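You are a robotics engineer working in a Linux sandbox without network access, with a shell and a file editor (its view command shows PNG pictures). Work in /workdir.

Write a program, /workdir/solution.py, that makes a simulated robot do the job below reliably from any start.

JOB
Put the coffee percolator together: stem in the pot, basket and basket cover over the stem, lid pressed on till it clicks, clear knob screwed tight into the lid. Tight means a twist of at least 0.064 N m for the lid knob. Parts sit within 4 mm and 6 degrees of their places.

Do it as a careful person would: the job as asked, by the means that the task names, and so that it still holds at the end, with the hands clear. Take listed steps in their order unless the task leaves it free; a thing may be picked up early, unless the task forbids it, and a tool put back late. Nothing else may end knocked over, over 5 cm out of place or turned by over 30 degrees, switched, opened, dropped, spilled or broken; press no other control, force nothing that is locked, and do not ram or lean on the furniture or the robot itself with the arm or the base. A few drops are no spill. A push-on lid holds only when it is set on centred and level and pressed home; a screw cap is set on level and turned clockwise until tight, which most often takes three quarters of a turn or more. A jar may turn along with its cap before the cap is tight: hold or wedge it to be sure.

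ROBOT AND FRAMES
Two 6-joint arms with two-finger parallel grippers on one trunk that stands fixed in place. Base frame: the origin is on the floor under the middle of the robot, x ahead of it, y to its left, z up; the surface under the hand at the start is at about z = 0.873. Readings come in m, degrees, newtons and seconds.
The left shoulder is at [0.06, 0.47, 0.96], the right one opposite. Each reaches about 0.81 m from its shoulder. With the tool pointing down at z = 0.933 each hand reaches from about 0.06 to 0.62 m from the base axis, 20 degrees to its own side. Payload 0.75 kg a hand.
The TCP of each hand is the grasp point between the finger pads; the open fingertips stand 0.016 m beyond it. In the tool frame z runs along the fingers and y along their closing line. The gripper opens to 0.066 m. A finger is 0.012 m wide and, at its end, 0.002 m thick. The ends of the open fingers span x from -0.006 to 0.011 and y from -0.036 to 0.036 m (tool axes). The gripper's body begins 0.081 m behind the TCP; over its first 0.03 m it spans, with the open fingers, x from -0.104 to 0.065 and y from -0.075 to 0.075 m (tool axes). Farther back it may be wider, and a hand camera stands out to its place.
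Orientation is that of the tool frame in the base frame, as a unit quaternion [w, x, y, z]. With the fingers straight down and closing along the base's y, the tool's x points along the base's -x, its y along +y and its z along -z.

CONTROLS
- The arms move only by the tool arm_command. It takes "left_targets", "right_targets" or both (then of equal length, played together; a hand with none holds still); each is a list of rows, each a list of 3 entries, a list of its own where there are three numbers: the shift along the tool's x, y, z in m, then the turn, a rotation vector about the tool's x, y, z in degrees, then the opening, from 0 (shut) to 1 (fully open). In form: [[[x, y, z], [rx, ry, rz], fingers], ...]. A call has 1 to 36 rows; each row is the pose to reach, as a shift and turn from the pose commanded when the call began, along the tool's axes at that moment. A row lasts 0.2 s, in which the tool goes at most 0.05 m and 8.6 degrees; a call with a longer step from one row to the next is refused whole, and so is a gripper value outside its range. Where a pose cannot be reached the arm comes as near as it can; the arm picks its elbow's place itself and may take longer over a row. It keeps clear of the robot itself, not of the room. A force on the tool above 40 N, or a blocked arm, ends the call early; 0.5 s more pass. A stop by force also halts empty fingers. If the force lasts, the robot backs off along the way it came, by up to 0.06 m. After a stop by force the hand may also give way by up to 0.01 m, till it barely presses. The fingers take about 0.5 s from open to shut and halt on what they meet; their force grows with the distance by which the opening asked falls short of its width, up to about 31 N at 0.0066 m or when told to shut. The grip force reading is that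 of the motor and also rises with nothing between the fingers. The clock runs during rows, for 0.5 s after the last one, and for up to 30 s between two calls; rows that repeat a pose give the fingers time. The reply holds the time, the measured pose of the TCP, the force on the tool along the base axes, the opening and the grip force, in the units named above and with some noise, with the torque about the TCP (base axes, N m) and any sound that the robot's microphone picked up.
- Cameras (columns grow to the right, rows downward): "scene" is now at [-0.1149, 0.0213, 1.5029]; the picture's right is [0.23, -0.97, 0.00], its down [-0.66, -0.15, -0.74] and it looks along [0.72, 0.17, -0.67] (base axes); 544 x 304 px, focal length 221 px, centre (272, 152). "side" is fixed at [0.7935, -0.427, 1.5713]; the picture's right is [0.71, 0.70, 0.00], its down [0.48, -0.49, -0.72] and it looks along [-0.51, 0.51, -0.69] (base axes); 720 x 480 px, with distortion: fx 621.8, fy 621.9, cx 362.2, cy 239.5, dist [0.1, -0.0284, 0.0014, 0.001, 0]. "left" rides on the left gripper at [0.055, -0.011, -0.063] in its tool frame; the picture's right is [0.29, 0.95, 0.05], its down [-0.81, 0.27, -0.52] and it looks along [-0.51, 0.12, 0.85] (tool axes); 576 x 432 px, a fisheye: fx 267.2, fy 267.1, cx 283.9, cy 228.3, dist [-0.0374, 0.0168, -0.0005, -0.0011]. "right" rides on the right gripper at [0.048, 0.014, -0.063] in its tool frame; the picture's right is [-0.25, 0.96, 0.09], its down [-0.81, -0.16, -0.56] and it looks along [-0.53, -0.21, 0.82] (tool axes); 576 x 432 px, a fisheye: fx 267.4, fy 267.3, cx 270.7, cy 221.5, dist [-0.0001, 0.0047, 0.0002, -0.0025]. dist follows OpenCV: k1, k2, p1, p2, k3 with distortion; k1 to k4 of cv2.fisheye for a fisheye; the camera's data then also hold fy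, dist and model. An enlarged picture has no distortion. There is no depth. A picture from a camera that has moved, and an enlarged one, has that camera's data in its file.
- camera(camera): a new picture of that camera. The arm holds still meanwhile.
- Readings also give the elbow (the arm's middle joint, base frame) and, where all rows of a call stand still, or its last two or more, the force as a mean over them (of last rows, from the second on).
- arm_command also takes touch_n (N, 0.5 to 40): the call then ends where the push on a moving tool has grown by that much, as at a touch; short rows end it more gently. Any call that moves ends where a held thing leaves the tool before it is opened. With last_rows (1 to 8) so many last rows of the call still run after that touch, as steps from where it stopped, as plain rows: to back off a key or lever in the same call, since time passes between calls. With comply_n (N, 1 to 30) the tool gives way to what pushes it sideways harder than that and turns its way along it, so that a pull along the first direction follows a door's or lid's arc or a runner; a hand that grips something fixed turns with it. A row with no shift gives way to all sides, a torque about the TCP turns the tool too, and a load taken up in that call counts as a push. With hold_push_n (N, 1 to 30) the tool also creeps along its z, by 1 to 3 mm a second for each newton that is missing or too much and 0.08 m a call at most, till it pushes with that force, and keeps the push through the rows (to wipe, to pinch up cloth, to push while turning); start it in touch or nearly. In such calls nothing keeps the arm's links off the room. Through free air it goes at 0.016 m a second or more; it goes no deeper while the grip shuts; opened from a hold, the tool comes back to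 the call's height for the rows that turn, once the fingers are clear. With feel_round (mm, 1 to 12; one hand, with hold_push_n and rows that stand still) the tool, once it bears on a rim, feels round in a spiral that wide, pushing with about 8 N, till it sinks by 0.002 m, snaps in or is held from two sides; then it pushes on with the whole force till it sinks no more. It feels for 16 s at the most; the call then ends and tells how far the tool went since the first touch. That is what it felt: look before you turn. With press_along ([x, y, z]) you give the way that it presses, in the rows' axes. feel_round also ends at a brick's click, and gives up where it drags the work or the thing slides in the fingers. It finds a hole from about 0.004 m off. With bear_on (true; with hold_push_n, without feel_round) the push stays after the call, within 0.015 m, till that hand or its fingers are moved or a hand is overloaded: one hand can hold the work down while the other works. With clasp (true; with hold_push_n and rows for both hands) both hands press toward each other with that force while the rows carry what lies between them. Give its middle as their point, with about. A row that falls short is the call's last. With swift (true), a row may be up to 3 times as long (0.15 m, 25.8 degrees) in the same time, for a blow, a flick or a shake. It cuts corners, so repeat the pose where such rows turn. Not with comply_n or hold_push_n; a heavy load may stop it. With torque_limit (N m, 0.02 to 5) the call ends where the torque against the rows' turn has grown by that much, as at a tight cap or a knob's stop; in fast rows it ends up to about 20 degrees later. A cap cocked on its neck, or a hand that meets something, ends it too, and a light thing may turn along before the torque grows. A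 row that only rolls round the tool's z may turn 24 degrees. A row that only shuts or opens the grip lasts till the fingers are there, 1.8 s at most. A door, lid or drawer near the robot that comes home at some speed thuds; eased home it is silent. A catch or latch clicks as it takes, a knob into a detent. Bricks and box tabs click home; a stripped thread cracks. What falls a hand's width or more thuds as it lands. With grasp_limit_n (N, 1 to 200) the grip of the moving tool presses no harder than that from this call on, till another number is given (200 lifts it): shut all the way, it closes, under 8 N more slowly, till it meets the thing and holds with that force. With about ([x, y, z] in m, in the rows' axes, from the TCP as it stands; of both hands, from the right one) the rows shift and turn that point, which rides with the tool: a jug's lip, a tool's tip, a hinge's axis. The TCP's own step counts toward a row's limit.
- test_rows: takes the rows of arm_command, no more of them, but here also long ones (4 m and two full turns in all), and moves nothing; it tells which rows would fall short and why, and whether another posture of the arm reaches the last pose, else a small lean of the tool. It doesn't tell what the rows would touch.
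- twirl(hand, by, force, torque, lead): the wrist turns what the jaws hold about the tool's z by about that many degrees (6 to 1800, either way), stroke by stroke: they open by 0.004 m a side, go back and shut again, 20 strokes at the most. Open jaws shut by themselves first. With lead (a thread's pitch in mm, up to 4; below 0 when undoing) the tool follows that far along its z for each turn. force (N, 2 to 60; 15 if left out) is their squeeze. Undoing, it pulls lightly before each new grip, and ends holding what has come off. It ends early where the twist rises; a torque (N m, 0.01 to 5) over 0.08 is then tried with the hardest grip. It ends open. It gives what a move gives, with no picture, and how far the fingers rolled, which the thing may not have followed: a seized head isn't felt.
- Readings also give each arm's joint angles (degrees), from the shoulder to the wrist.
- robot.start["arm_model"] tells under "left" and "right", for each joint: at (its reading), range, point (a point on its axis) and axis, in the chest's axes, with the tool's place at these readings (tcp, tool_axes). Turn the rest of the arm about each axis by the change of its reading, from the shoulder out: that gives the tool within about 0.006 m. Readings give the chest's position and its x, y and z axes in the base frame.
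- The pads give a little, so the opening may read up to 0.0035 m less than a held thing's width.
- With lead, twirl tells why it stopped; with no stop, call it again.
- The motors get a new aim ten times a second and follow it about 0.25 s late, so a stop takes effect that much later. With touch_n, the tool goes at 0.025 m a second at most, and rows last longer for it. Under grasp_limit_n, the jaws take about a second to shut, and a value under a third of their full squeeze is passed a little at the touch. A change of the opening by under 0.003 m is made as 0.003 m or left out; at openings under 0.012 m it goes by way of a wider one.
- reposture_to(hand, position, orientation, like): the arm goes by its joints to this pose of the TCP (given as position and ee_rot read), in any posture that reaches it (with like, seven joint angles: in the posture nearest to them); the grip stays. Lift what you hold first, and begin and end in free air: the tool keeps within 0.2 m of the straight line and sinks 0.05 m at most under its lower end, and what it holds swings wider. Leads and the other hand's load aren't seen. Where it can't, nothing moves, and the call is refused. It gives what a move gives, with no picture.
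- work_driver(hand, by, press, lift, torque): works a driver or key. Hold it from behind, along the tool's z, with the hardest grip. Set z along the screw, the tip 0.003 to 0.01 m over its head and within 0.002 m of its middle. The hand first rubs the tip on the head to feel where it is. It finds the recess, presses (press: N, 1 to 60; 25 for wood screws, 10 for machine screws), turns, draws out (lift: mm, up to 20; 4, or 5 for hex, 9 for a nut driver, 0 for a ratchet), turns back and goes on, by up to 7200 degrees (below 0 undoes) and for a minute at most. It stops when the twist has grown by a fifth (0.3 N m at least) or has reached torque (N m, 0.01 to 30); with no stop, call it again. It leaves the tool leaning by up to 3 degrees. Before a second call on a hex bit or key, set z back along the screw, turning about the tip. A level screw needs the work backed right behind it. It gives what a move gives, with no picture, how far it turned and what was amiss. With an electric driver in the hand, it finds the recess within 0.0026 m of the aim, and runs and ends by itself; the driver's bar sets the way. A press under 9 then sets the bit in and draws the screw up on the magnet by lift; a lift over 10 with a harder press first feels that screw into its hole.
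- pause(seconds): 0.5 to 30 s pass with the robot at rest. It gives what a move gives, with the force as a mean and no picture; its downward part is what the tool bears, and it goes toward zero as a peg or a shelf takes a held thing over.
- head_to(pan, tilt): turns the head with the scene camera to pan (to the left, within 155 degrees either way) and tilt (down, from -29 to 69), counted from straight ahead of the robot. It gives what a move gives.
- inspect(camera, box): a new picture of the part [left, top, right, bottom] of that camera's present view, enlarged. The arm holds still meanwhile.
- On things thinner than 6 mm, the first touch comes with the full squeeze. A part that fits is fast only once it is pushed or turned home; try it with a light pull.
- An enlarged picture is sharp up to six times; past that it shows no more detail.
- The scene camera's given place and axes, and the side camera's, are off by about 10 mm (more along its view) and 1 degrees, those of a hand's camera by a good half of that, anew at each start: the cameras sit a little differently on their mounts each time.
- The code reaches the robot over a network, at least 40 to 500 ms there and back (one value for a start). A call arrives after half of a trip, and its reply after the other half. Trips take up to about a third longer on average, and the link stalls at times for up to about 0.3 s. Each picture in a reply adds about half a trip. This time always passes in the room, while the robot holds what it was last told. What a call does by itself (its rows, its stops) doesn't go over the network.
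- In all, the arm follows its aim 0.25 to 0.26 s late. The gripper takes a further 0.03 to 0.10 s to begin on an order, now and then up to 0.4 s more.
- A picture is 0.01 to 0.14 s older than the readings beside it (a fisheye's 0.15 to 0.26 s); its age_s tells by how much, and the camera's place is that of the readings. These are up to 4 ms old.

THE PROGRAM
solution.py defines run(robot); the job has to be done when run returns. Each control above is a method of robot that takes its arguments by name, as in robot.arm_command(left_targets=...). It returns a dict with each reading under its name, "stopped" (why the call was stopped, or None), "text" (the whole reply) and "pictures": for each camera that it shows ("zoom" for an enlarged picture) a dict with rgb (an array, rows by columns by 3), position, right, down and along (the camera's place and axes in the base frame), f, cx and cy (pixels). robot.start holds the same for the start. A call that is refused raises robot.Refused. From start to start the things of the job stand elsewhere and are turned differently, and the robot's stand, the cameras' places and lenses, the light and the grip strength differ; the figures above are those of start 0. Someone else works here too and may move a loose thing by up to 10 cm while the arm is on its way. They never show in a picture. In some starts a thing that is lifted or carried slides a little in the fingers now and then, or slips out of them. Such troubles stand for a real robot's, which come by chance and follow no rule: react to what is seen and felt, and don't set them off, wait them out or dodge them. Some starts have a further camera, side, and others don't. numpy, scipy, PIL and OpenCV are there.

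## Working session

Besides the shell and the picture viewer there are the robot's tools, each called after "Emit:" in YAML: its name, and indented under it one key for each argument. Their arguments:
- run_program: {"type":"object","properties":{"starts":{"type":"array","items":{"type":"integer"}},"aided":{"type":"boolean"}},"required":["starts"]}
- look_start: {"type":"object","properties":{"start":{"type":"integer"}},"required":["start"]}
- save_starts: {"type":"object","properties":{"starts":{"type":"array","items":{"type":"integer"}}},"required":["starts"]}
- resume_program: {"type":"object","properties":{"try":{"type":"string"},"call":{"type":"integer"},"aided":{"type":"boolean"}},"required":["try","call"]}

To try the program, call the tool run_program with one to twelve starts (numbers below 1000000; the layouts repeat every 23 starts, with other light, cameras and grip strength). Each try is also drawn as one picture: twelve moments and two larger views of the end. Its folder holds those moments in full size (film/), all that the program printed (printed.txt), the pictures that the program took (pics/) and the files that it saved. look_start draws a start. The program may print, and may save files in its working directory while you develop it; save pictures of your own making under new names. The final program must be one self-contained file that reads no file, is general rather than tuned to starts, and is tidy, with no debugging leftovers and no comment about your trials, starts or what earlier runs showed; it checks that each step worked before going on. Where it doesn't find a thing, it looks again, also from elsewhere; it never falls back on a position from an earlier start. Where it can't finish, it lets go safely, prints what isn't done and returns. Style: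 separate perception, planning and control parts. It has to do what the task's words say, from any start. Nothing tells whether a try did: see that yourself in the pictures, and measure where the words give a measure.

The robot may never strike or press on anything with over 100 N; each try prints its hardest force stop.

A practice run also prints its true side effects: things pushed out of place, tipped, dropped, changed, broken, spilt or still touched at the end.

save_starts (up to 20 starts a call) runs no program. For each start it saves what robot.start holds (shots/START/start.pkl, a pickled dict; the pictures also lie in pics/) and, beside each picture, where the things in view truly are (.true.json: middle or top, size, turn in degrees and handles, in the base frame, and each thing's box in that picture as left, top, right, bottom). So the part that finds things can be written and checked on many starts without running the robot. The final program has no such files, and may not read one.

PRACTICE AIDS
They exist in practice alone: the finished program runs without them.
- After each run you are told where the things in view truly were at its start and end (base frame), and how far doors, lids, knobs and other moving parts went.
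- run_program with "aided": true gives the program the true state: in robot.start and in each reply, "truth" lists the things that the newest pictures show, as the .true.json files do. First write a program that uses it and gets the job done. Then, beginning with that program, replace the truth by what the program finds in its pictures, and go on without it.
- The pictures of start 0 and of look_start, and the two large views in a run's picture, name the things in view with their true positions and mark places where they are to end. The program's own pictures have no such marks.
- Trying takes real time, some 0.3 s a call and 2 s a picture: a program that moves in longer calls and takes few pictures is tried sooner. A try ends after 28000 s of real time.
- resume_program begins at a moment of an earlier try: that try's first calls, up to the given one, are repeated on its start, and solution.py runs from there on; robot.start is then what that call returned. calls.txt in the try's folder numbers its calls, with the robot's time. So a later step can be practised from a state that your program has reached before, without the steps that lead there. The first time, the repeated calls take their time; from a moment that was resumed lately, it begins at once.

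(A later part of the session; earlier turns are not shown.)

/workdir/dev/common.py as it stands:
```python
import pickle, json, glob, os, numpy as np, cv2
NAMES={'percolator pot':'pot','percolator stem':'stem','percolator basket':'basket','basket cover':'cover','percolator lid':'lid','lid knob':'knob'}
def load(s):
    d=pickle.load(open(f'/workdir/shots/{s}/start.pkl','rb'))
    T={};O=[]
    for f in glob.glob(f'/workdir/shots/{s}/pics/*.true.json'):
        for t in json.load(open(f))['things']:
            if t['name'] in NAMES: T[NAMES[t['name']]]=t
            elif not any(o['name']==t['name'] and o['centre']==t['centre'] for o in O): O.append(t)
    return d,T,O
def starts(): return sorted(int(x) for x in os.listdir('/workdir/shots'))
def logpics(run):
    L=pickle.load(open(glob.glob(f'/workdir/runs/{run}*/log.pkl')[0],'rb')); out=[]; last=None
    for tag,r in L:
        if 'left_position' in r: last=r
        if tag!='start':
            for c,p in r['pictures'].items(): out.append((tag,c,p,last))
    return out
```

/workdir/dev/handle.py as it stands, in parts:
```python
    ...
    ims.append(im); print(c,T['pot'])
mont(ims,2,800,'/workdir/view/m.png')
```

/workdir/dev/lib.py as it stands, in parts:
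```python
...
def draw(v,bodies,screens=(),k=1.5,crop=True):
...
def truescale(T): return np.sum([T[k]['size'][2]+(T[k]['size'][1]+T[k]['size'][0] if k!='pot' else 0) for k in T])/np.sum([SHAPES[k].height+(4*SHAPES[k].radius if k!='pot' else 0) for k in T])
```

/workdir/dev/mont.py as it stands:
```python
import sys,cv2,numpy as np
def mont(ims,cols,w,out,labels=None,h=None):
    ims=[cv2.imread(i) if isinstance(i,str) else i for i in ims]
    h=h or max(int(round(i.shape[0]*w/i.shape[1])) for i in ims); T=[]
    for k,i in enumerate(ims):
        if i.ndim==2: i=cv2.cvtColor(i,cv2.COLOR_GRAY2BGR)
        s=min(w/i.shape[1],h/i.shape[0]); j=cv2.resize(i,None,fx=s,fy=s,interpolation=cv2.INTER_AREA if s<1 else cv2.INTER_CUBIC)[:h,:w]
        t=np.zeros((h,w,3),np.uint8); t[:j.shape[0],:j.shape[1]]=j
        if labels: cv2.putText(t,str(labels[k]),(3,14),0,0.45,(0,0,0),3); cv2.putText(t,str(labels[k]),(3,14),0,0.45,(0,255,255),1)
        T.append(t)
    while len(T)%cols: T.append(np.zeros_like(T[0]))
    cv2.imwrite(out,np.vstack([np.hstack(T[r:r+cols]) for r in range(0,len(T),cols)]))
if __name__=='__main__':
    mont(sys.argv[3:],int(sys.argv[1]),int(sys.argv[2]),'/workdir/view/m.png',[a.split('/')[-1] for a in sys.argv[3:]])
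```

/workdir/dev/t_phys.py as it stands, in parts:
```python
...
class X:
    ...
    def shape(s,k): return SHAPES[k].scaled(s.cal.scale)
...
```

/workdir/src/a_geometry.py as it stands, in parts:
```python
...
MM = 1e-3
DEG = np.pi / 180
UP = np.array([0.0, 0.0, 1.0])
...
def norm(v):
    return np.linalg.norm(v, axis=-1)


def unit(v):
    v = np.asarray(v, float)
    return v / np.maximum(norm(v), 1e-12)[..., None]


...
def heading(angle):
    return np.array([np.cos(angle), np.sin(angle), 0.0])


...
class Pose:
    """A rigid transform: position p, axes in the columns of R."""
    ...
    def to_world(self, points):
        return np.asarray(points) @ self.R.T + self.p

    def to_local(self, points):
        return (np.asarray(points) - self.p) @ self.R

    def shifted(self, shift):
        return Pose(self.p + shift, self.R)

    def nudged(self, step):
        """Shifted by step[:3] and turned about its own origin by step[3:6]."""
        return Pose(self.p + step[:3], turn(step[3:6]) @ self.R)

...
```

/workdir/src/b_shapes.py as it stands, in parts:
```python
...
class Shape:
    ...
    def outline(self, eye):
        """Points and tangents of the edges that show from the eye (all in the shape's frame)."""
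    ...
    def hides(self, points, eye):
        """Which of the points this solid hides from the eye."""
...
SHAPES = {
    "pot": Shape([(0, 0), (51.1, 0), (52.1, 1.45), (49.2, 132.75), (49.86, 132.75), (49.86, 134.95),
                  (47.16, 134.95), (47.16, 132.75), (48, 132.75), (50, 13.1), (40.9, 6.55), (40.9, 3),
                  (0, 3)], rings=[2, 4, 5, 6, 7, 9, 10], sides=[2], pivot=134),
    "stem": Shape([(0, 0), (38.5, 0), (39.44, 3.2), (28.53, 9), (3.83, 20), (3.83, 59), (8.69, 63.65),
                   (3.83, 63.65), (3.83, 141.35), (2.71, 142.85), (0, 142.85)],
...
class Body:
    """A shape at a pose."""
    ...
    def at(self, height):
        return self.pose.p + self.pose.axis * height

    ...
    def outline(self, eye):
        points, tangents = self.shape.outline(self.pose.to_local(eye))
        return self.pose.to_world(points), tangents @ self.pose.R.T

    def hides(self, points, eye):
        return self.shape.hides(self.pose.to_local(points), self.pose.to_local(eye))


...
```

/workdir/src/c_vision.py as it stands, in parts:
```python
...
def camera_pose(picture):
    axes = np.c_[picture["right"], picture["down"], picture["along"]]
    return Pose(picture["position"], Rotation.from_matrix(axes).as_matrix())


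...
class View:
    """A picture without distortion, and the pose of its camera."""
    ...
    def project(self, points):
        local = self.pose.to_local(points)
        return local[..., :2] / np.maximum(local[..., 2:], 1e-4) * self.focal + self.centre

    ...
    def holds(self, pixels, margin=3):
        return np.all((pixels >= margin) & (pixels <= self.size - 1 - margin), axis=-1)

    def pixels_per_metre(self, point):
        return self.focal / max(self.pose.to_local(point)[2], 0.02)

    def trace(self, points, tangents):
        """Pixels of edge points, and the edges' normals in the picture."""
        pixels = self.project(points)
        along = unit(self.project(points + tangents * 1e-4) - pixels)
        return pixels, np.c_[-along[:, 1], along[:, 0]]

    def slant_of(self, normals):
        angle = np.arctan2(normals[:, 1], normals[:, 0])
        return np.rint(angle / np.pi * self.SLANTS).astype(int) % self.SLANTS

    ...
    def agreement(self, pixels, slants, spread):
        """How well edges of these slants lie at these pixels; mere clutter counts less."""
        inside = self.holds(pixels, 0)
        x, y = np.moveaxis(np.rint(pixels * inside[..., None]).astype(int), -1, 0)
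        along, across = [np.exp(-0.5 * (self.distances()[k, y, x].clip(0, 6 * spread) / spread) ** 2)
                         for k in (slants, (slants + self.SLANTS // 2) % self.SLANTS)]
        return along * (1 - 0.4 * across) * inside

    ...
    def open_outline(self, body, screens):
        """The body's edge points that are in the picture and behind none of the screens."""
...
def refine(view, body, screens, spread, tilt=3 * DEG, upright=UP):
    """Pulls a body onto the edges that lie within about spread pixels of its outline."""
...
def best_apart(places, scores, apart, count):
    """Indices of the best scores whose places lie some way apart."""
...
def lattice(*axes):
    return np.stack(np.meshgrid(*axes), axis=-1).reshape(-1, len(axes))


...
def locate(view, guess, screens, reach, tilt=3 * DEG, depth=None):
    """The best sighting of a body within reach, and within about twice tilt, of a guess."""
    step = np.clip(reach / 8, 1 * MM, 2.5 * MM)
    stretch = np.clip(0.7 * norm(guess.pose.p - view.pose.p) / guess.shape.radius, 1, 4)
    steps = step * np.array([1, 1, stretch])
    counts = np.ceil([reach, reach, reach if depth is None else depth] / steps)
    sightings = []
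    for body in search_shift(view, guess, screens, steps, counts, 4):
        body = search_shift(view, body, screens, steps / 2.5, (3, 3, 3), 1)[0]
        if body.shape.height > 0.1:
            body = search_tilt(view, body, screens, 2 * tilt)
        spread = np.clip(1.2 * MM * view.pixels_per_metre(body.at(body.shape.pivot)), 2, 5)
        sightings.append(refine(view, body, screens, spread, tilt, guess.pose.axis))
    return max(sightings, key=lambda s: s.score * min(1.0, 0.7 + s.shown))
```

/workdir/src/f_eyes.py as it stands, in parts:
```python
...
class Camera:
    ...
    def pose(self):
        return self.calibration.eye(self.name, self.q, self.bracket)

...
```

Emit:
run_program:
  starts: [51,62,67,49,53,61,63,65,66,68]
  aided: true

```text
start 51: the program ran to its end; ended at 16 s after 13 calls; force stops 0; side effects: none; picture: runs/023_start51/film.png
truly, at the start (base frame, m): percolator pot middle [0.528, 0.037, 0.933], turned -106.0 degrees; percolator stem middle [0.436, 0.288, 0.937], turned -75.0 degrees; percolator basket middle [0.52, 0.209, 0.889], turned -7.0 degrees; basket cover middle [0.413, 0.187, 0.877], turned -100.0 degrees; percolator lid middle [0.46, -0.127, 0.883], turned -49.0 degrees; lid knob middle [0.69, 0.124, 0.881], turned 13.0 degrees; tea strainer middle [0.364, -0.144, 0.731], turned -87.0 degrees; tea bag middle [0.616, -0.164, 0.871]; tea bag middle [0.606, -0.228, 0.871]; utensil drawer middle [0.444, 0.03, 0.738], slid to 0.0545 (shut 0.0, open 0.36)
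truly, at the end (base frame, m): percolator pot middle [0.528, 0.037, 0.933], turned -106.0 degrees; percolator stem middle [0.436, 0.288, 0.937], turned -75.0 degrees; percolator basket middle [0.52, 0.209, 0.889], turned -7.0 degrees; basket cover middle [0.413, 0.187, 0.877], turned -100.0 degrees; percolator lid middle [0.46, -0.127, 0.883], turned -49.0 degrees; lid knob middle [0.69, 0.124, 0.881], turned 13.0 degrees; dial middle [0.692, 0.234, 0.915], turned to 0.0 degrees (shut 0.0, open 355.0); kitchen timer middle [0.692, 0.234, 0.885], turned -59.0 degrees; enamel mug middle [0.573, -0.333, 0.905], turned 177.0 degrees; cereal bowl middle [0.784, 0.04, 0.904], turned -99.0 degrees; tea bag middle [0.616, -0.164, 0.871]; utensil drawer middle [0.444, 0.03, 0.738], slid to 0.0545 (shut 0.0, open 0.36); pepper shaker middle [0.787, 0.244, 0.911], turned -97.0 degrees; enamel mug middle [0.604, -0.519, 0.905], turned -95.0 degrees; wooden spoon middle [0.369, 0.157, 0.714], turned -95.0 degrees; tea bag middle [0.606, -0.228, 0.871]
truly, parts that move: utensil drawer slides from 0 (shut) to 360 (open) mm: 54.5 at the start, 54.5 to 54.5 on the way, 54.5 at the end; dial turns from 0 (shut) to 355 (open) degrees: 0 at the start, 0 to 0 on the way, 0 at the end

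start 62: the program ran to its end; ended at 17 s after 13 calls; force stops 0; side effects: none; picture: runs/023_start62/film.png
truly, at the start (base frame, m): percolator pot middle [0.54, 0.197, 0.928], turned -9.0 degrees; percolator stem middle [0.361, 0.329, 0.932], turned -126.0 degrees; percolator basket middle [0.457, 0.056, 0.884], turned -43.0 degrees; basket cover middle [0.363, 0.191, 0.871], turned 138.0 degrees; percolator lid middle [0.492, 0.316, 0.878], turned 109.0 degrees; lid knob middle [0.585, 0.029, 0.876], turned -131.0 degrees; dial middle [0.618, 0.382, 0.909], turned to 0.0 degrees (shut 0.0, open 355.0); kitchen timer middle [0.618, 0.382, 0.879], turned -76.0 degrees; turner middle [0.433, 0.209, 0.71], turned -79.0 degrees; pepper shaker middle [0.708, 0.422, 0.905], turned -77.0 degrees; wooden spoon middle [0.334, 0.196, 0.708], turned -75.0 degrees; dish brush middle [0.657, 0.468, 0.881], turned 13.0 degrees; utensil drawer middle [0.446, 0.102, 0.732], slid to 0.0661 (shut 0.0, open 0.36)
truly, at the end (base frame, m): percolator pot middle [0.54, 0.197, 0.928], turned -9.0 degrees; percolator stem middle [0.361, 0.329, 0.932], turned -126.0 degrees; percolator basket middle [0.457, 0.056, 0.884], turned -43.0 degrees; basket cover middle [0.363, 0.191, 0.871], turned 138.0 degrees; percolator lid middle [0.492, 0.316, 0.878], turned 109.0 degrees; lid knob middle [0.585, 0.029, 0.876], turned -131.0 degrees; tea bag middle [0.686, -0.02, 0.865]; dial middle [0.618, 0.382, 0.909], turned to 0.0 degrees (shut 0.0, open 355.0); tea bag middle [0.697, -0.084, 0.865]; utensil drawer middle [0.446, 0.102, 0.732], slid to 0.0661 (shut 0.0, open 0.36); kitchen timer middle [0.618, 0.382, 0.879], turned -76.0 degrees; cereal bowl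 middle [0.803, 0.248, 0.898], turned -118.0 degrees; turner middle [0.433, 0.209, 0.71], turned -79.0 degrees; enamel mug middle [0.726, -0.168, 0.899], turned -174.0 degrees
truly, parts that move: dial turns from 0 (shut) to 355 (open) degrees: 0 at the start, 0 to 0 on the way, 0 at the end; utensil drawer slides from 0 (shut) to 360 (open) mm: 66.1 at the start, 66.1 to 66.1 on the way, 66.1 at the end

start 67: the program ran to its end; ended at 17 s after 13 calls; force stops 0; side effects: none; picture: runs/023_start67/film.png
truly, at the start (base frame, m): percolator pot middle [0.421, 0.043, 0.947], turned 99.0 degrees; percolator stem middle [0.312, 0.018, 0.951], turned -31.0 degrees; percolator basket middle [0.361, -0.139, 0.901], turned 179.0 degrees; basket cover middle [0.328, 0.188, 0.888], turned -93.0 degrees; percolator lid middle [0.457, 0.198, 0.895], turned 35.0 degrees; lid knob middle [0.539, -0.015, 0.893], turned 86.0 degrees; tea bag middle [0.547, -0.199, 0.882]; dial middle [0.621, 0.183, 0.926], turned to 0.0 degrees (shut 0.0, open 355.0); tea bag middle [0.54, -0.264, 0.882]; kitchen timer middle [0.621, 0.183, 0.896], turned -92.0 degrees; utensil drawer middle [0.417, -0.019, 0.749], slid to 0.0 (shut 0.0, open 0.36); salt shaker middle [0.659, 0.114, 0.923], turned -51.0 degrees
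truly, at the end (base frame, m): percolator pot middle [0.421, 0.043, 0.947], turned 99.0 degrees; percolator stem middle [0.312, 0.018, 0.951], turned -31.0 degrees; percolator basket middle [0.361, -0.139, 0.901], turned 179.0 degrees; basket cover middle [0.328, 0.188, 0.888], turned -93.0 degrees; percolator lid middle [0.457, 0.198, 0.895], turned 35.0 degrees; lid knob middle [0.539, -0.015, 0.893], turned 86.0 degrees; dial middle [0.621, 0.183, 0.926], turned to 0.0 degrees (shut 0.0, open 355.0); salt shaker middle [0.659, 0.114, 0.923], turned -51.0 degrees; kitchen timer middle [0.621, 0.183, 0.896], turned -92.0 degrees; pepper shaker middle [0.716, 0.21, 0.925], turned -66.0 degrees; dish brush middle [0.654, 0.277, 0.898], turned -3.0 degrees; cereal bowl middle [0.763, 0.026, 0.915], turned -84.0 degrees; enamel mug middle [0.572, -0.511, 0.917], turned -133.0 degrees; tea bag middle [0.54, -0.264, 0.882]; tea bag middle [0.547, -0.199, 0.882]; utensil drawer middle [0.417, -0.019, 0.749], slid to 0.0 (shut 0.0, open 0.36)
truly, parts that move: dial turns from 0 (shut) to 355 (open) degrees: 0 at the start, 0 to 0 on the way, 0 at the end; utensil drawer slides from 0 (shut) to 360 (open) mm: 0 at the start, 0 to 0 on the way, 0 at the end

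start 49: the program ran to its end; ended at 15 s after 13 calls; force stops 0; side effects: none; picture: runs/023_start49/film.png
truly, at the start (base frame, m): percolator pot middle [0.577, -0.025, 0.932], turned -55.0 degrees; percolator stem middle [0.398, 0.201, 0.936], turned -91.0 degrees; percolator basket middle [0.434, -0.217, 0.886], turned 180.0 degrees; basket cover middle [0.416, 0.069, 0.873], turned 126.0 degrees; percolator lid middle [0.52, 0.132, 0.88], turned -54.0 degrees; lid knob middle [0.408, -0.025, 0.878], turned 103.0 degrees; tea bag middle [0.602, -0.261, 0.866]; tea bag middle [0.593, -0.325, 0.866]; tea strainer middle [0.352, -0.245, 0.725], turned -86.0 degrees; utensil drawer middle [0.429, -0.069, 0.734], slid to 0.0525 (shut 0.0, open 0.36); wooden spoon middle [0.353, 0.057, 0.71], turned -94.0 degrees; enamel mug middle [0.576, -0.415, 0.903], turned 127.0 degrees
truly, at the end (base frame, m): percolator pot middle [0.577, -0.025, 0.932], turned -55.0 degrees; percolator stem middle [0.398, 0.201, 0.936], turned -91.0 degrees; percolator basket middle [0.434, -0.217, 0.886], turned 180.0 degrees; basket cover middle [0.416, 0.069, 0.873], turned 126.0 degrees; percolator lid middle [0.52, 0.132, 0.88], turned -54.0 degrees; lid knob middle [0.408, -0.025, 0.878], turned 103.0 degrees; dial middle [0.678, 0.137, 0.911], turned to 0.0 degrees (shut 0.0, open 355.0); kitchen timer middle [0.678, 0.137, 0.881], turned -46.0 degrees; pepper shaker middle [0.767, 0.15, 0.906], turned -96.0 degrees; salt shaker middle [0.772, 0.057, 0.909], turned -78.0 degrees; dish brush middle [0.733, 0.21, 0.883], turned -6.0 degrees; enamel mug middle [0.576, -0.415, 0.903], turned 127.0 degrees; utensil drawer middle [0.429, -0.069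, 0.734], slid to 0.0525 (shut 0.0, open 0.36); cereal bowl middle [0.775, -0.096, 0.897], turned -63.0 degrees; tea bag middle [0.593, -0.325, 0.866]; wooden spoon middle [0.353, 0.057, 0.71], turned -94.0 degrees
truly, parts that move: utensil drawer slides from 0 (shut) to 360 (open) mm: 52.5 at the start, 52.5 to 52.5 on the way, 52.5 at the end; dial turns from 0 (shut) to 355 (open) degrees: 0 at the start, 0 to 0 on the way, 0 at the end

start 53: the program ran to its end; ended at 16 s after 13 calls; force stops 0; side effects: none; picture: runs/023_start53/film.png
truly, at the start (base frame, m): percolator pot middle [0.594, 0.05, 0.936], turned 95.0 degrees; percolator stem middle [0.38, 0.285, 0.94], turned 175.0 degrees; percolator basket middle [0.515, 0.287, 0.89], turned 92.0 degrees; basket cover middle [0.412, 0.024, 0.877], turned -62.0 degrees; percolator lid middle [0.433, -0.188, 0.884], turned -14.0 degrees; lid knob middle [0.464, 0.205, 0.881], turned 10.0 degrees; tea strainer middle [0.343, -0.152, 0.73], turned -84.0 degrees; tea bag middle [0.594, -0.16, 0.87]; wooden spoon middle [0.335, 0.15, 0.714], turned -92.0 degrees; utensil drawer middle [0.415, 0.026, 0.737], slid to 0.0528 (shut 0.0, open 0.36); tea bag middle [0.586, -0.225, 0.87]
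truly, at the end (base frame, m): percolator pot middle [0.594, 0.05, 0.936], turned 95.0 degrees; percolator stem middle [0.38, 0.285, 0.94], turned 175.0 degrees; percolator basket middle [0.515, 0.287, 0.89], turned 92.0 degrees; basket cover middle [0.412, 0.024, 0.877], turned -62.0 degrees; percolator lid middle [0.433, -0.188, 0.884], turned -14.0 degrees; lid knob middle [0.464, 0.205, 0.881], turned 10.0 degrees; dial middle [0.671, 0.24, 0.915], turned to 0.0 degrees (shut 0.0, open 355.0); kitchen timer middle [0.671, 0.24, 0.884], turned -69.0 degrees; tea bag middle [0.594, -0.16, 0.87]; pepper shaker middle [0.764, 0.236, 0.908], turned -92.0 degrees; utensil drawer middle [0.415, 0.026, 0.737], slid to 0.0528 (shut 0.0, open 0.36); cereal bowl middle [0.796, 0.015, 0.901], turned -60.0 degrees; salt shaker middle [0.808, 0.175, 0.913], turned -138.0 degrees; dish brush middle [0.711, 0.314, 0.888], turned -4.0 degrees; tea bag middle [0.586, -0.225, 0.87]; wooden spoon middle [0.335, 0.15, 0.714], turned -92.0 degrees
truly, parts that move: utensil drawer slides from 0 (shut) to 360 (open) mm: 52.8 at the start, 52.8 to 52.8 on the way, 52.8 at the end; dial turns from 0 (shut) to 355 (open) degrees: 0 at the start, 0 to 0 on the way, 0 at the end

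start 61: the program ran to its end; ended at 15 s after 13 calls; force stops 0; side effects: none; picture: runs/023_start61/film.png
truly, at the start (base frame, m): percolator pot middle [0.59, 0.018, 0.944], turned -24.0 degrees; percolator stem middle [0.379, 0.159, 0.948], turned -89.0 degrees; percolator basket middle [0.483, 0.264, 0.898], turned -80.0 degrees; basket cover middle [0.396, 0.061, 0.886], turned 73.0 degrees; percolator lid middle [0.45, -0.244, 0.893], turned 68.0 degrees; lid knob middle [0.384, -0.036, 0.89], turned -172.0 degrees
truly, at the end (base frame, m): percolator pot middle [0.59, 0.018, 0.944], turned -24.0 degrees; percolator stem middle [0.379, 0.159, 0.948], turned -89.0 degrees; percolator basket middle [0.483, 0.264, 0.898], turned -80.0 degrees; basket cover middle [0.396, 0.061, 0.886], turned 73.0 degrees; percolator lid middle [0.45, -0.244, 0.893], turned 68.0 degrees; lid knob middle [0.384, -0.036, 0.89], turned -172.0 degrees; dial middle [0.668, 0.141, 0.924], turned to 0.0 degrees (shut 0.0, open 355.0); kitchen timer middle [0.668, 0.141, 0.893], turned -98.0 degrees; salt shaker middle [0.77, 0.136, 0.924], turned -108.0 degrees; pepper shaker middle [0.776, 0.205, 0.919], turned -93.0 degrees; enamel mug middle [0.594, -0.38, 0.918], turned -167.0 degrees; utensil drawer middle [0.503, -0.035, 0.747], slid to 0.0 (shut 0.0, open 0.36); dish brush middle [0.739, 0.264, 0.894], turned -3.0 degrees; tea bag middle [0.635, -0.214, 0.879]
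truly, parts that move: dial turns from 0 (shut) to 355 (open) degrees: 0 at the start, 0 to 0 on the way, 0 at the end; utensil drawer slides from 0 (shut) to 360 (open) mm: 0 at the start, 0 to 0 on the way, 0 at the end

start 63: the program ran to its end; ended at 13 s after 13 calls; force stops 0; side effects: none; picture: runs/023_start63/film.png
truly, at the start (base frame, m): percolator pot middle [0.465, 0.137, 0.94], turned -56.0 degrees; percolator stem middle [0.273, 0.356, 0.944], turned 99.0 degrees; percolator basket middle [0.465, 0.377, 0.893], turned 106.0 degrees; basket cover middle [0.334, 0.138, 0.88], turned -85.0 degrees; percolator lid middle [0.453, -0.095, 0.887], turned -117.0 degrees; lid knob middle [0.364, 0.033, 0.885], turned -130.0 degrees; dial middle [0.591, 0.406, 0.918], turned to 0.0 degrees (shut 0.0, open 355.0)
truly, at the end (base frame, m): percolator pot middle [0.465, 0.137, 0.94], turned -56.0 degrees; percolator stem middle [0.273, 0.356, 0.944], turned 99.0 degrees; percolator basket middle [0.465, 0.377, 0.893], turned 106.0 degrees; basket cover middle [0.334, 0.138, 0.88], turned -85.0 degrees; percolator lid middle [0.453, -0.095, 0.887], turned -117.0 degrees; lid knob middle [0.364, 0.033, 0.885], turned -130.0 degrees; tea bag middle [0.631, 0.015, 0.873]; tea bag middle [0.645, -0.048, 0.873]; utensil drawer middle [0.452, 0.146, 0.74], slid to 0.0 (shut 0.0, open 0.36); side plate middle [0.761, 0.016, 0.88], turned -28.0 degrees; dial middle [0.591, 0.406, 0.918], turned to 0.0 degrees (shut 0.0, open 355.0); cereal bowl middle [0.769, 0.246, 0.906], turned -72.0 degrees; kitchen timer middle [0.591, 0.406, 0.887], turned -34.0 degrees; enamel mug middle [0.672, -0.196, 0.91], turned -145.0 degrees
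truly, parts that move: dial turns from 0 (shut) to 355 (open) degrees: 0 at the start, 0 to 0 on the way, 0 at the end; utensil drawer slides from 0 (shut) to 360 (open) mm: 0 at the start, 0 to 0 on the way, 0 at the end

start 65: the program ran to its end; ended at 17 s after 13 calls; force stops 0; side effects: none; picture: runs/023_start65/film.png
truly, at the start (base frame, m): percolator pot middle [0.575, 0.067, 0.945], turned -166.0 degrees; percolator stem middle [0.403, 0.251, 0.949], turned -94.0 degrees; percolator basket middle [0.532, 0.215, 0.899], turned 80.0 degrees; basket cover middle [0.392, 0.117, 0.887], turned 70.0 degrees; percolator lid middle [0.505, -0.178, 0.893], turned -126.0 degrees; lid knob middle [0.399, 0.016, 0.891], turned -4.0 degrees; wooden spoon middle [0.341, 0.116, 0.724], turned -84.0 degrees; utensil drawer middle [0.438, 0.005, 0.747], slid to 0.0679 (shut 0.0, open 0.36); tea strainer middle [0.392, -0.181, 0.74], turned -76.0 degrees
truly, at the end (base frame, m): percolator pot middle [0.575, 0.067, 0.945], turned -166.0 degrees; percolator stem middle [0.403, 0.251, 0.949], turned -94.0 degrees; percolator basket middle [0.532, 0.215, 0.899], turned 80.0 degrees; basket cover middle [0.392, 0.117, 0.887], turned 70.0 degrees; percolator lid middle [0.505, -0.178, 0.893], turned -126.0 degrees; lid knob middle [0.399, 0.016, 0.891], turned -4.0 degrees; dial middle [0.661, 0.237, 0.925], turned to 0.0 degrees (shut 0.0, open 355.0); kitchen timer middle [0.661, 0.237, 0.894], turned -100.0 degrees; utensil drawer middle [0.438, 0.005, 0.747], slid to 0.0679 (shut 0.0, open 0.36); pepper shaker middle [0.768, 0.261, 0.922], turned -89.0 degrees; tea bag middle [0.657, -0.153, 0.88]; turner middle [0.442, 0.113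, 0.726], turned -88.0 degrees; dish brush middle [0.691, 0.336, 0.898], turned 3.0 degrees; cereal bowl middle [0.828, 0.078, 0.911], turned -75.0 degrees; wooden spoon middle [0.341, 0.116, 0.724], turned -84.0 degrees; salt shaker middle [0.829, 0.237, 0.923], turned -62.0 degrees
truly, parts that move: utensil drawer slides from 0 (shut) to 360 (open) mm: 67.9 at the start, 67.9 to 67.9 on the way, 67.9 at the end; dial turns from 0 (shut) to 355 (open) degrees: 0 at the start, 0 to 0 on the way, 0 at the end

start 66: the program ran to its end; ended at 17 s after 13 calls; force stops 0; side effects: none; picture: runs/023_start66/film.png
truly, at the start (base frame, m): percolator pot middle [0.556, -0.002, 0.936], turned -83.0 degrees; percolator stem middle [0.441, 0.132, 0.94], turned -109.0 degrees; percolator basket middle [0.543, 0.203, 0.892], turned -17.0 degrees; basket cover middle [0.41, 0.027, 0.88], turned -5.0 degrees; percolator lid middle [0.44, -0.22, 0.886], turned 36.0 degrees; lid knob middle [0.466, -0.134, 0.884], turned 41.0 degrees
truly, at the end (base frame, m): percolator pot middle [0.556, -0.002, 0.936], turned -83.0 degrees; percolator stem middle [0.441, 0.132, 0.94], turned -109.0 degrees; percolator basket middle [0.543, 0.203, 0.892], turned -17.0 degrees; basket cover middle [0.41, 0.027, 0.88], turned -5.0 degrees; percolator lid middle [0.44, -0.22, 0.886], turned 36.0 degrees; lid knob middle [0.466, -0.134, 0.884], turned 41.0 degrees; dial middle [0.737, 0.084, 0.918], turned to 0.0 degrees (shut 0.0, open 355.0); kitchen timer middle [0.737, 0.084, 0.888], turned -139.0 degrees; enamel mug middle [0.589, -0.459, 0.909], turned 149.0 degrees; pepper shaker middle [0.817, 0.134, 0.914], turned -98.0 degrees; dish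 brush middle [0.786, 0.196, 0.889], turned -8.0 degrees; utensil drawer middle [0.523, -0.08, 0.741], slid to 0.0 (shut 0.0, open 0.36); tea bag middle [0.625, -0.334, 0.874]
truly, parts that move: dial turns from 0 (shut) to 355 (open) degrees: 0 at the start, 0 to 0 on the way, 0 at the end; utensil drawer slides from 0 (shut) to 360 (open) mm: 0 at the start, 0 to 0 on the way, 0 at the end

start 68: the program ran to its end; ended at 19 s after 13 calls; force stops 0; side effects: none; picture: runs/023_start68/film.png
truly, at the start (base frame, m): percolator pot middle [0.532, -0.007, 0.939], turned 30.0 degrees; percolator stem middle [0.428, 0.218, 0.942], turned -114.0 degrees; percolator basket middle [0.561, 0.216, 0.893], turned 69.0 degrees; basket cover middle [0.407, 0.113, 0.881], turned -17.0 degrees; percolator lid middle [0.439, -0.178, 0.887], turned -24.0 degrees; lid knob middle [0.338, -0.1, 0.885], turned -43.0 degrees; tea bag middle [0.599, -0.231, 0.874]; tea bag middle [0.584, -0.294, 0.874]
truly, at the end (base frame, m): percolator pot middle [0.532, -0.007, 0.939], turned 30.0 degrees; percolator stem middle [0.428, 0.218, 0.942], turned -114.0 degrees; percolator basket middle [0.561, 0.216, 0.893], turned 69.0 degrees; basket cover middle [0.407, 0.113, 0.881], turned -17.0 degrees; percolator lid middle [0.439, -0.178, 0.887], turned -24.0 degrees; lid knob middle [0.338, -0.1, 0.885], turned -43.0 degrees; dial middle [0.697, 0.149, 0.919], turned to 0.0 degrees (shut 0.0, open 355.0); kitchen timer middle [0.697, 0.149, 0.888], turned -115.0 degrees; pepper shaker middle [0.787, 0.159, 0.913], turned -112.0 degrees; cereal bowl middle [0.755, -0.057, 0.903], turned -132.0 degrees; utensil drawer middle [0.493, -0.036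, 0.742], slid to 0.0 (shut 0.0, open 0.36); enamel mug middle [0.583, -0.543, 0.908], turned -141.0 degrees; dish brush middle [0.768, 0.228, 0.892], turned -11.0 degrees; tea bag middle [0.584, -0.294, 0.874]; enamel mug middle [0.617, -0.421, 0.908], turned 129.0 degrees; tea bag middle [0.599, -0.231, 0.874]
truly, parts that move: dial turns from 0 (shut) to 355 (open) degrees: 0 at the start, 0 to 0 on the way, 0 at the end; utensil drawer slides from 0 (shut) to 360 (open) mm: 0 at the start, 0 to 0 on the way, 0 at the end
```

```bash
cd /workdir && ls src runs | tr '\n' ' ' && cat > src/e_search.py <<'EOF'
# ---------------------------------------------------------------------------
# Perception: searching the counter for the parts
# ---------------------------------------------------------------------------

def scan(view, shape, rest, middle, reach, screens, keep=6):
    """The likeliest places on the level of middle, within reach of it, for a shape that rests so."""
    cell = np.clip(0.1 * norm(view.pose.p - middle), 0.03, 0.08)
    ticks = np.arange(-np.ceil(reach / cell), np.ceil(reach / cell) + 1) * cell
    places, scores = [], []
    for centre in lattice(ticks, ticks, [0]) + middle:
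        if norm(centre - middle) > reach + cell / 2 or not view.holds(view.project(centre), -20):
            continue
        points, tangents = Body(shape, rest.shifted(centre)).outline(view.pose.p)
        stride = len(points) // 90 + 1
        points, tangents = points[::stride], tangents[::stride]
        density = view.pixels_per_metre(centre)
        spread = max(1.2, 0.05 * shape.radius * density)
        side = np.linspace(-cell / 2, cell / 2, int(cell * density / (1.3 * spread)) + 1, endpoint=False)
        shifts = lattice(side, side, [0])
        slants = view.slant_of(view.trace(points, tangents)[1])
        scores.append(view.agreement(view.project(points + shifts[:, None]), slants, spread).mean(axis=1))
        places.append(centre + shifts)
    if not places:
        return []
    places, scores = np.vstack(places), np.hstack(scores)
    for screen in screens:
        scores[screen.hides(places + rest.to_world(UP * shape.height / 2), view.pose.p)] = -np.inf
    return [(scores[i], Body(shape, rest.shifted(places[i])))
            for i in best_apart(places, scores, 0.015, keep)]
EOF
cat > dev/tile1.py <<'EOF'
from lib import *
def mosaic(D):
    t=D['tiles']; p=dict(t[0],rgb=np.vstack([np.hstack([t[0]['rgb'],t[1]['rgb']]),np.hstack([t[2]['rgb'],t[3]['rgb']])])); return View(p,camera_pose(p))
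def truth(D):
    T={NAMES[t['name']]:t for t in D['start']['truth']+D['truth'] if t['name'] in NAMES}; P={k:np.array(t['centre'][:2]) for k,t in T.items()}; P['pot']-=0.0125*heading(T['pot']['yaw']*DEG)[:2]; return T,P
def sets(): 
    for f in sorted(glob.glob('/workdir/runs/023*/tiles.pkl')): yield f.split('/')[-2],pickle.load(open(f,'rb'))
if __name__=='__main__':
  for n,D in sets():
    v=mosaic(D); T,P=truth(D); t=time.time(); print(n)
    for k in SHAPES:
        C=scan(v,SHAPES[k],Pose(),np.array([0.45,0.05,0.87]),0.45,[]); o=''
        R=[(c,refine(v,b,[],3)) for c,b in C]
        good=[(i,c,s) for i,(c,s) in enumerate(R) if norm(s.pose.p[:2]-P[k])<0.06]; bad=[(i,c,s) for i,(c,s) in enumerate(R) if norm(s.pose.p[:2]-P[k])>=0.06]
        for L in(good,bad):
            if L: i,c,s=max(L,key=lambda x:x[2].score); o+=f' #{i} {c:.2f}>{s.score:.2f} z{(s.pose.p[2]-.87)/MM:+.0f} |'
            else: o+=' - |'
        print(f'  {k}',o,end='')
    print(round(time.time()-t,1))
EOF
cd dev && python3 tile1.py
```

```text
runs: 003_start0 004_start0 005_start0 005_start15 006_start0 006_start1 006_start4 008_start0 008_start5 008_start8 009_start0 009_start8 010_start14 010_start4 011_start4 012_start4 013_start0 013_start4 014_start4 015_start4 016_start4 017_start4 018_start4 019_start4 020_start4 021_start4 022_start51 022_start58 023_start49 023_start51 023_start53 023_start61 023_start62 023_start63 023_start65 023_start66 023_start67 023_start68  src: a_geometry.py b_shapes.py c_vision.py d_calibration.py f_eyes.py g_kinematics.py h_paths.py j_arm.py 023_start49
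  pot  #0 0.80>0.78 z-6 | #2 0.42>0.48 z+6 |  stem  #0 0.60>0.76 z-2 | #3 0.32>0.50 z-15 |  basket  #0 0.73>0.80 z-6 | #5 0.35>0.71 z+13 |  cover  #0 0.85>0.90 z-6 | #1 0.58>0.75 z-36 |  lid  #0 0.82>0.86 z-1 | #4 0.38>0.61 z+6 |  knob  #0 0.46>0.76 z+3 | #2 0.37>0.68 z-2 |5.8
023_start51
  pot  #0 0.56>0.59 z-19 | #4 0.45>0.45 z+12 |  stem  #0 0.57>0.83 z-48 | #3 0.37>0.51 z+19 |  basket  #2 0.51>0.85 z-51 | #0 0.56>0.61 z-2 |  cover  #0 0.71>0.74 z-29 | #1 0.62>0.60 z+8 |  lid  #0 0.66>0.61 z-19 | #5 0.43>0.56 z-3 |  knob  - | #1 0.38>0.73 z+6 |5.8
023_start53
  pot  #0 0.81>0.80 z-9 | #3 0.45>0.54 z-8 |  stem  #0 0.61>0.78 z-10 | #4 0.34>0.53 z-4 |  basket  #0 0.75>0.84 z-6 | #1 0.57>0.68 z-8 |  cover  #0 0.77>0.92 z-14 | #1 0.52>0.70 z-46 |  lid  #0 0.75>0.87 z-4 | #2 0.45>0.65 z-33 |  knob  #0 0.39>0.80 z+4 | #1 0.37>0.75 z+8 |5.4
023_start61
  pot  #0 0.70>0.80 z-24 | #5 0.46>0.53 z+13 |  stem  #0 0.61>0.87 z-21 | #2 0.40>0.55 z+10 |  basket  #0 0.67>0.82 z-22 | #1 0.63>0.73 z-13 |  cover  #0 0.82>0.92 z-24 | #1 0.56>0.67 z-43 |  lid  #0 0.74>0.88 z-23 | #2 0.54>0.62 z-14 |  knob  #0 0.47>0.71 z-1 | #2 0.37>0.77 z+1 |5.8
023_start62
  pot  #0 0.80>0.79 z-13 | #4 0.36>0.35 z+6 |  stem  #0 0.64>0.85 z-9 | #3 0.32>0.49 z+0 |  basket  #0 0.75>0.83 z-17 | #2 0.50>0.70 z-7 |  cover  #0 0.81>0.92 z-21 | #2 0.53>0.75 z-40 |  lid  #0 0.77>0.69 z+8 | #3 0.45>0.55 z-6 |  knob  #0 0.45>0.75 z+14 | #3 0.34>0.74 z-9 |5.6
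023_start63
  pot  #0 0.85>0.78 z+5 | #2 0.51>0.48 z-0 |  stem  #0 0.66>0.80 z+12 | #5 0.32>0.51 z-13 |  basket  #0 0.75>0.80 z+5 | #1 0.59>0.66 z+7 |  cover  #0 0.86>0.92 z+3 | #1 0.67>0.66 z-12 |  lid  #0 0.88>0.86 z+7 | #3 0.47>0.53 z+8 |  knob  #0 0.42>0.73 z+7 | #5 0.31>0.67 z-4 |5.6
023_start65
  pot  #0 0.75>0.82 z+17 | #4 0.45>0.58 z-14 |  stem  #0 0.56>0.76 z+16 | #1 0.35>0.52 z+13 |  basket  #0 0.73>0.79 z+16 | #3 0.40>0.69 z-8 |  cover  #0 0.81>0.93 z+14 | #1 0.65>0.69 z-14 |  lid  #0 0.67>0.86 z+22 | #1 0.59>0.61 z-28 |  knob  #0 0.41>0.74 z+14 | #1 0.39>0.71 z-12 |5.6
023_start66
  pot  #0 0.71>0.69 z-11 | #5 0.50>0.45 z+3 |  stem  #0 0.65>0.86 z-24 | #1 0.40>0.43 z-5 |  basket  #0 0.66>0.80 z-23 | #1 0.56>0.66 z-19 |  cover  #0 0.76>0.92 z-29 | #1 0.55>0.65 z-40 |  lid  #0 0.83>0.85 z-21 | #4 0.54>0.53 z-5 |  knob  #0 0.53>0.82 z-7 | #1 0.37>0.74 z+11 |5.3
023_start67
  pot  #0 0.84>0.81 z+9 | #2 0.46>0.50 z+9 |  stem  #0 0.60>0.85 z+16 | #1 0.37>0.46 z-23 |  basket  #0 0.79>0.81 z+12 | #1 0.56>0.67 z+11 |  cover  #0 0.80>0.92 z+6 | #2 0.67>0.70 z-10 |  lid  #0 0.77>0.85 z+11 | #1 0.58>0.64 z-29 |  knob  - | #2 0.36>0.73 z-0 |5.5
023_start68
  pot  #0 0.82>0.79 z+11 | #2 0.47>0.49 z-2 |  stem  #0 0.60>0.80 z+10 | #5 0.30>0.40 z+1 |  basket  #0 0.70>0.83 z+14 | #1 0.57>0.69 z+10 |  cover  #0 0.84>0.90 z+2 | #1 0.63>0.69 z-24 |  lid  #0 0.79>0.85 z+16 | #1 0.55>0.50 z+1 |  knob  #0 0.46>0.74 z+17 | #1 0.37>0.70 z+20 |5.5
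```

```bash
cd /workdir && sed -i 's|/ guess.shape.radius, 1, 4)|/ guess.shape.radius, 1, 12)|' src/c_vision.py && cat > dev/tile2.py <<'EOF'
from tile1 import *
def like(v,s,sp):
    P,T,_=v.open_outline(s,[]); 
    if len(P)==0: return 0
    u,n=v.trace(P,T); return v.agreement(u,v.slant_of(n),sp).mean()
ims=[]
for n,D in sets():
    v=mosaic(D); T,P=truth(D); t=time.time(); print(n[-2:],end='')
    for k in SHAPES:
        C=scan(v,SHAPES[k],Pose(),np.array([0.45,0.05,0.87]),0.45,[],4); o=''
        R=[(c,locate(v,b,[],0.004,1*DEG,0.08)) for c,b in C]
        good=[(i,c,s) for i,(c,s) in enumerate(R) if norm(C[i][1].pose.p[:2]-P[k])<0.06]; bad=[(i,c,s) for i,(c,s) in enumerate(R) if norm(C[i][1].pose.p[:2]-P[k])>=0.06]
        for L in(good,bad):
            if L: i,c,s=max(L,key=lambda x:like(v,x[2],1)); o+=f' {s.score:.2f}/{like(v,s,1):.2f} {(s.pose.p[2]-.87)/MM:+3.0f}'.replace('0.','.')
            else: o+='      -     '
            if L and k=='knob': ims.append(draw(v,s,k=3))
        print(f' | {k[:3]}',o,end='')
    print('',round(time.time()-t,1))
mont(ims,9,170,'/workdir/view/m.png')
EOF
cd dev && python3 tile2.py
```

```text
49 | pot  .79/.62  -6 .48/.33 -73 | ste  .76/.52  -2 .46/.29  -6 | bas  .80/.60  -5 .63/.41  +3 | cov  .90/.77  -6 .75/.65 -37 | lid  .86/.68  -1 .49/.29 -68 | kno  .77/.44  +4 .63/.32 +56 7.6
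51 | pot  .76/.61 -53 .43/.23 -39 | ste  .84/.57 -47 .52/.34 +36 | bas  .84/.67 -52 .64/.50 -13 | cov  .90/.74 -55 .72/.55 +74 | lid  .86/.66 -49 .57/.40 +55 | kno       -      .65/.39 +61 7.8
53 | pot  .79/.64  -9 .55/.30 -53 | ste  .78/.51  -8 .46/.25  -7 | bas  .84/.63  -6 .66/.50 +43 | cov  .92/.74 -13 .70/.51 -45 | lid  .87/.65  -4 .69/.32 -72 | kno  .74/.38 +54 .74/.31 +15 7.9
61 | pot  .80/.66 -24 .55/.36 +52 | ste  .87/.60 -21 .56/.31 +10 | bas  .82/.61 -19 .73/.45 -13 | cov  .92/.77 -23 .70/.58 -52 | lid  .89/.68 -24 .64/.42 -26 | kno  .79/.38 -20 .63/.41 +78 7.7
62 | pot  .79/.66 -13 .47/.36 -86 | ste  .85/.58  -9 .38/.29 -11 | bas  .83/.63 -12 .67/.48  +9 | cov  .92/.72 -19 .75/.60 -40 | lid  .85/.65 -10 .63/.42 -101 | kno  .74/.42 +16 .71/.35 -45 7.7
63 | pot  .76/.60  +6 .54/.32 -55 | ste  .80/.58 +12 .52/.34 +29 | bas  .80/.62  +5 .62/.47 +31 | cov  .91/.77  +3 .65/.52  -8 | lid  .86/.73  +6 .60/.42 -53 | kno  .74/.39  +8 .67/.30 -46 7.6
65 | pot  .84/.65 +17 .63/.44 -80 | ste  .77/.51 +17 .52/.31 +15 | bas  .79/.61 +14 .66/.42 +20 | cov  .93/.77 +15 .64/.52 -10 | lid  .86/.66 +23 .66/.44 -72 | kno  .76/.39 +24 .73/.32  +4 7.1
66 | pot  .78/.64 -30 .43/.26 -64 | ste  .86/.62 -23 .37/.23  +7 | bas  .80/.59 -26 .68/.42 -23 | cov  .92/.78 -30 .66/.49 -49 | lid  .84/.73 -22 .50/.30 -97 | kno  .81/.47  -9 .61/.38 +75 7.4
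67 | pot  .81/.67  +9 .56/.37 -61 | ste  .85/.59 +17 .52/.20 -82 | bas  .81/.64 +13 .67/.41 +15 | cov  .92/.76  +7 .70/.59 -11 | lid  .85/.67 +10 .77/.50 -112 | kno       -      .68/.33 +19 7.4
68 | pot  .79/.68 +11 .46/.33 -57 | ste  .80/.57 +10 .45/.29 +50 | bas  .83/.62 +14 .69/.41 +12 | cov  .89/.73  +4 .68/.55 -23 | lid  .85/.69 +16 .65/.41 -85 | kno  .75/.41 +25 .76/.29 +40 7.5
```

View /workdir/view/m.png

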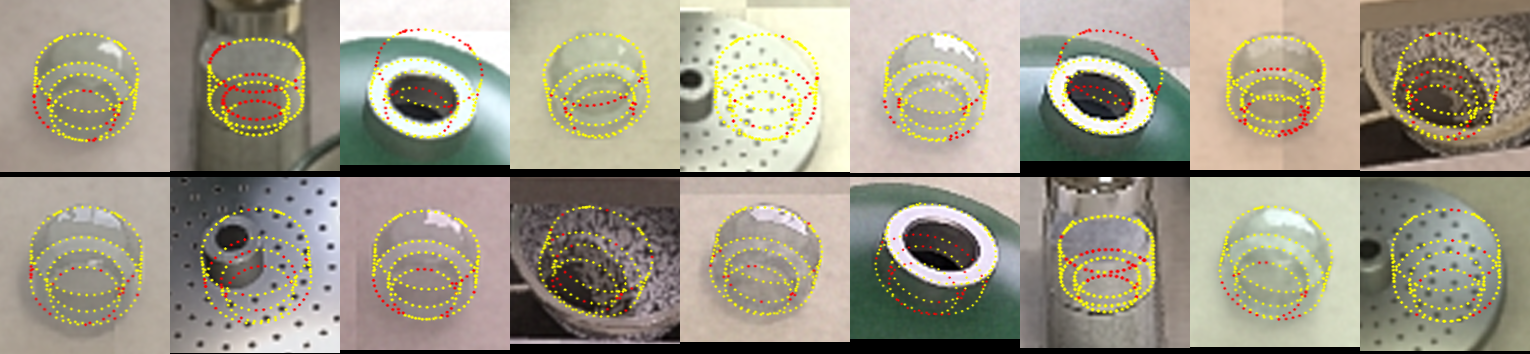

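```bash
cd /workdir && cat > dev/tile3.py <<'EOF'
from tile1 import *
from scipy.optimize import least_squares
np.set_printoptions(precision=1)
OUT={}
for n,D in sets():
    v=mosaic(D); T,P=truth(D); S={}; sc=truescale(T); z=np.mean([t['foot_top_z'][0] for t in T.values()])
    for k in list(SHAPES)[:5]:
        C=scan(v,SHAPES[k],Pose(),np.r_[P[k],0.87],0.05,[],2); S[k]=max([locate(v,b,[],0.004,1*DEG,0.08) for c,b in C],key=lambda s:s.score)
    def res(x):
        E=v.pose@Pose().nudged(x*[MM,MM,MM,DEG,DEG,DEG]); o=[]
        for k,s in S.items():
            h=s.shape.height/2; p=E.to_world(v.pose.to_local(s.at(h))*sc); d=p-np.r_[P[k],z+h*sc]; r=unit(p-E.p); o+=list((d-r*(d@r)*0.85)/MM/0.6)
        return np.r_[o,x/[10,10,25,1,1,1]]
    r=least_squares(res,np.zeros(6)); print(n[-2:],round(sc,3),round(z,3),D['plain']['f'],r.x,round(np.std(r.fun[:15])*.6,2),[round(norm(s.pose.p[:2]+(z-s.pose.p[2])*(lambda r:r[:2]/r[2])(s.pose.p-v.pose.p)-P[k])/MM) for k,s in S.items()])
    OUT[n]=(r.x*[MM,MM,MM,DEG,DEG,DEG],sc,z)
pickle.dump(OUT,open('/tmp/scenecal.pkl','wb'))
EOF
cd dev && python3 tile3.py
```

```text
49 1.026 0.863 200.5 [ 10.4  -2.8 -13.3  -0.   -0.1   0.1] 0.6 [11, 8, 13, 9, 9]
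51 0.972 0.867 216.7 [ -6.4 -14.5 -10.5   0.7  -0.1   0.2] 0.77 [36, 38, 39, 34, 32]
53 1.028 0.867 194.7 [  5.6  -1.2 -29.7  -0.3  -0.1   0.7] 0.78 [7, 6, 2, 10, 15]
61 1.001 0.876 200.0 [  4.1 -13.  -30.2  -0.4   0.9   0.1] 0.58 [23, 14, 14, 17, 30]
62 0.991 0.862 198.3 [-3.6 -0.7 -0.1 -0.5 -0.1  0.4] 0.81 [10, 6, 11, 8, 8]
63 1.038 0.87 232.9 [ -5.7  -6.8 -11.2   0.   -0.2  -0.8] 0.87 [12, 11, 13, 10, 13]
65 1.01 0.877 204.1 [-1.7 -3.2  2.4 -0.8 -1.4  0. ] 0.76 [31, 23, 26, 24, 32]
66 0.971 0.871 244.4 [-7.2 -5.   7.   0.7 -0.5  0.8] 0.59 [26, 27, 30, 25, 22]
67 1.012 0.879 199.2 [-6.9 -3.2  2.1  0.1 -0.3 -0.3] 0.73 [13, 12, 13, 11, 12]
68 1.001 0.871 211.9 [-1.2 -6.9 14.1 -0.6 -0.7  0.7] 0.56 [15, 9, 10, 10, 18]
```

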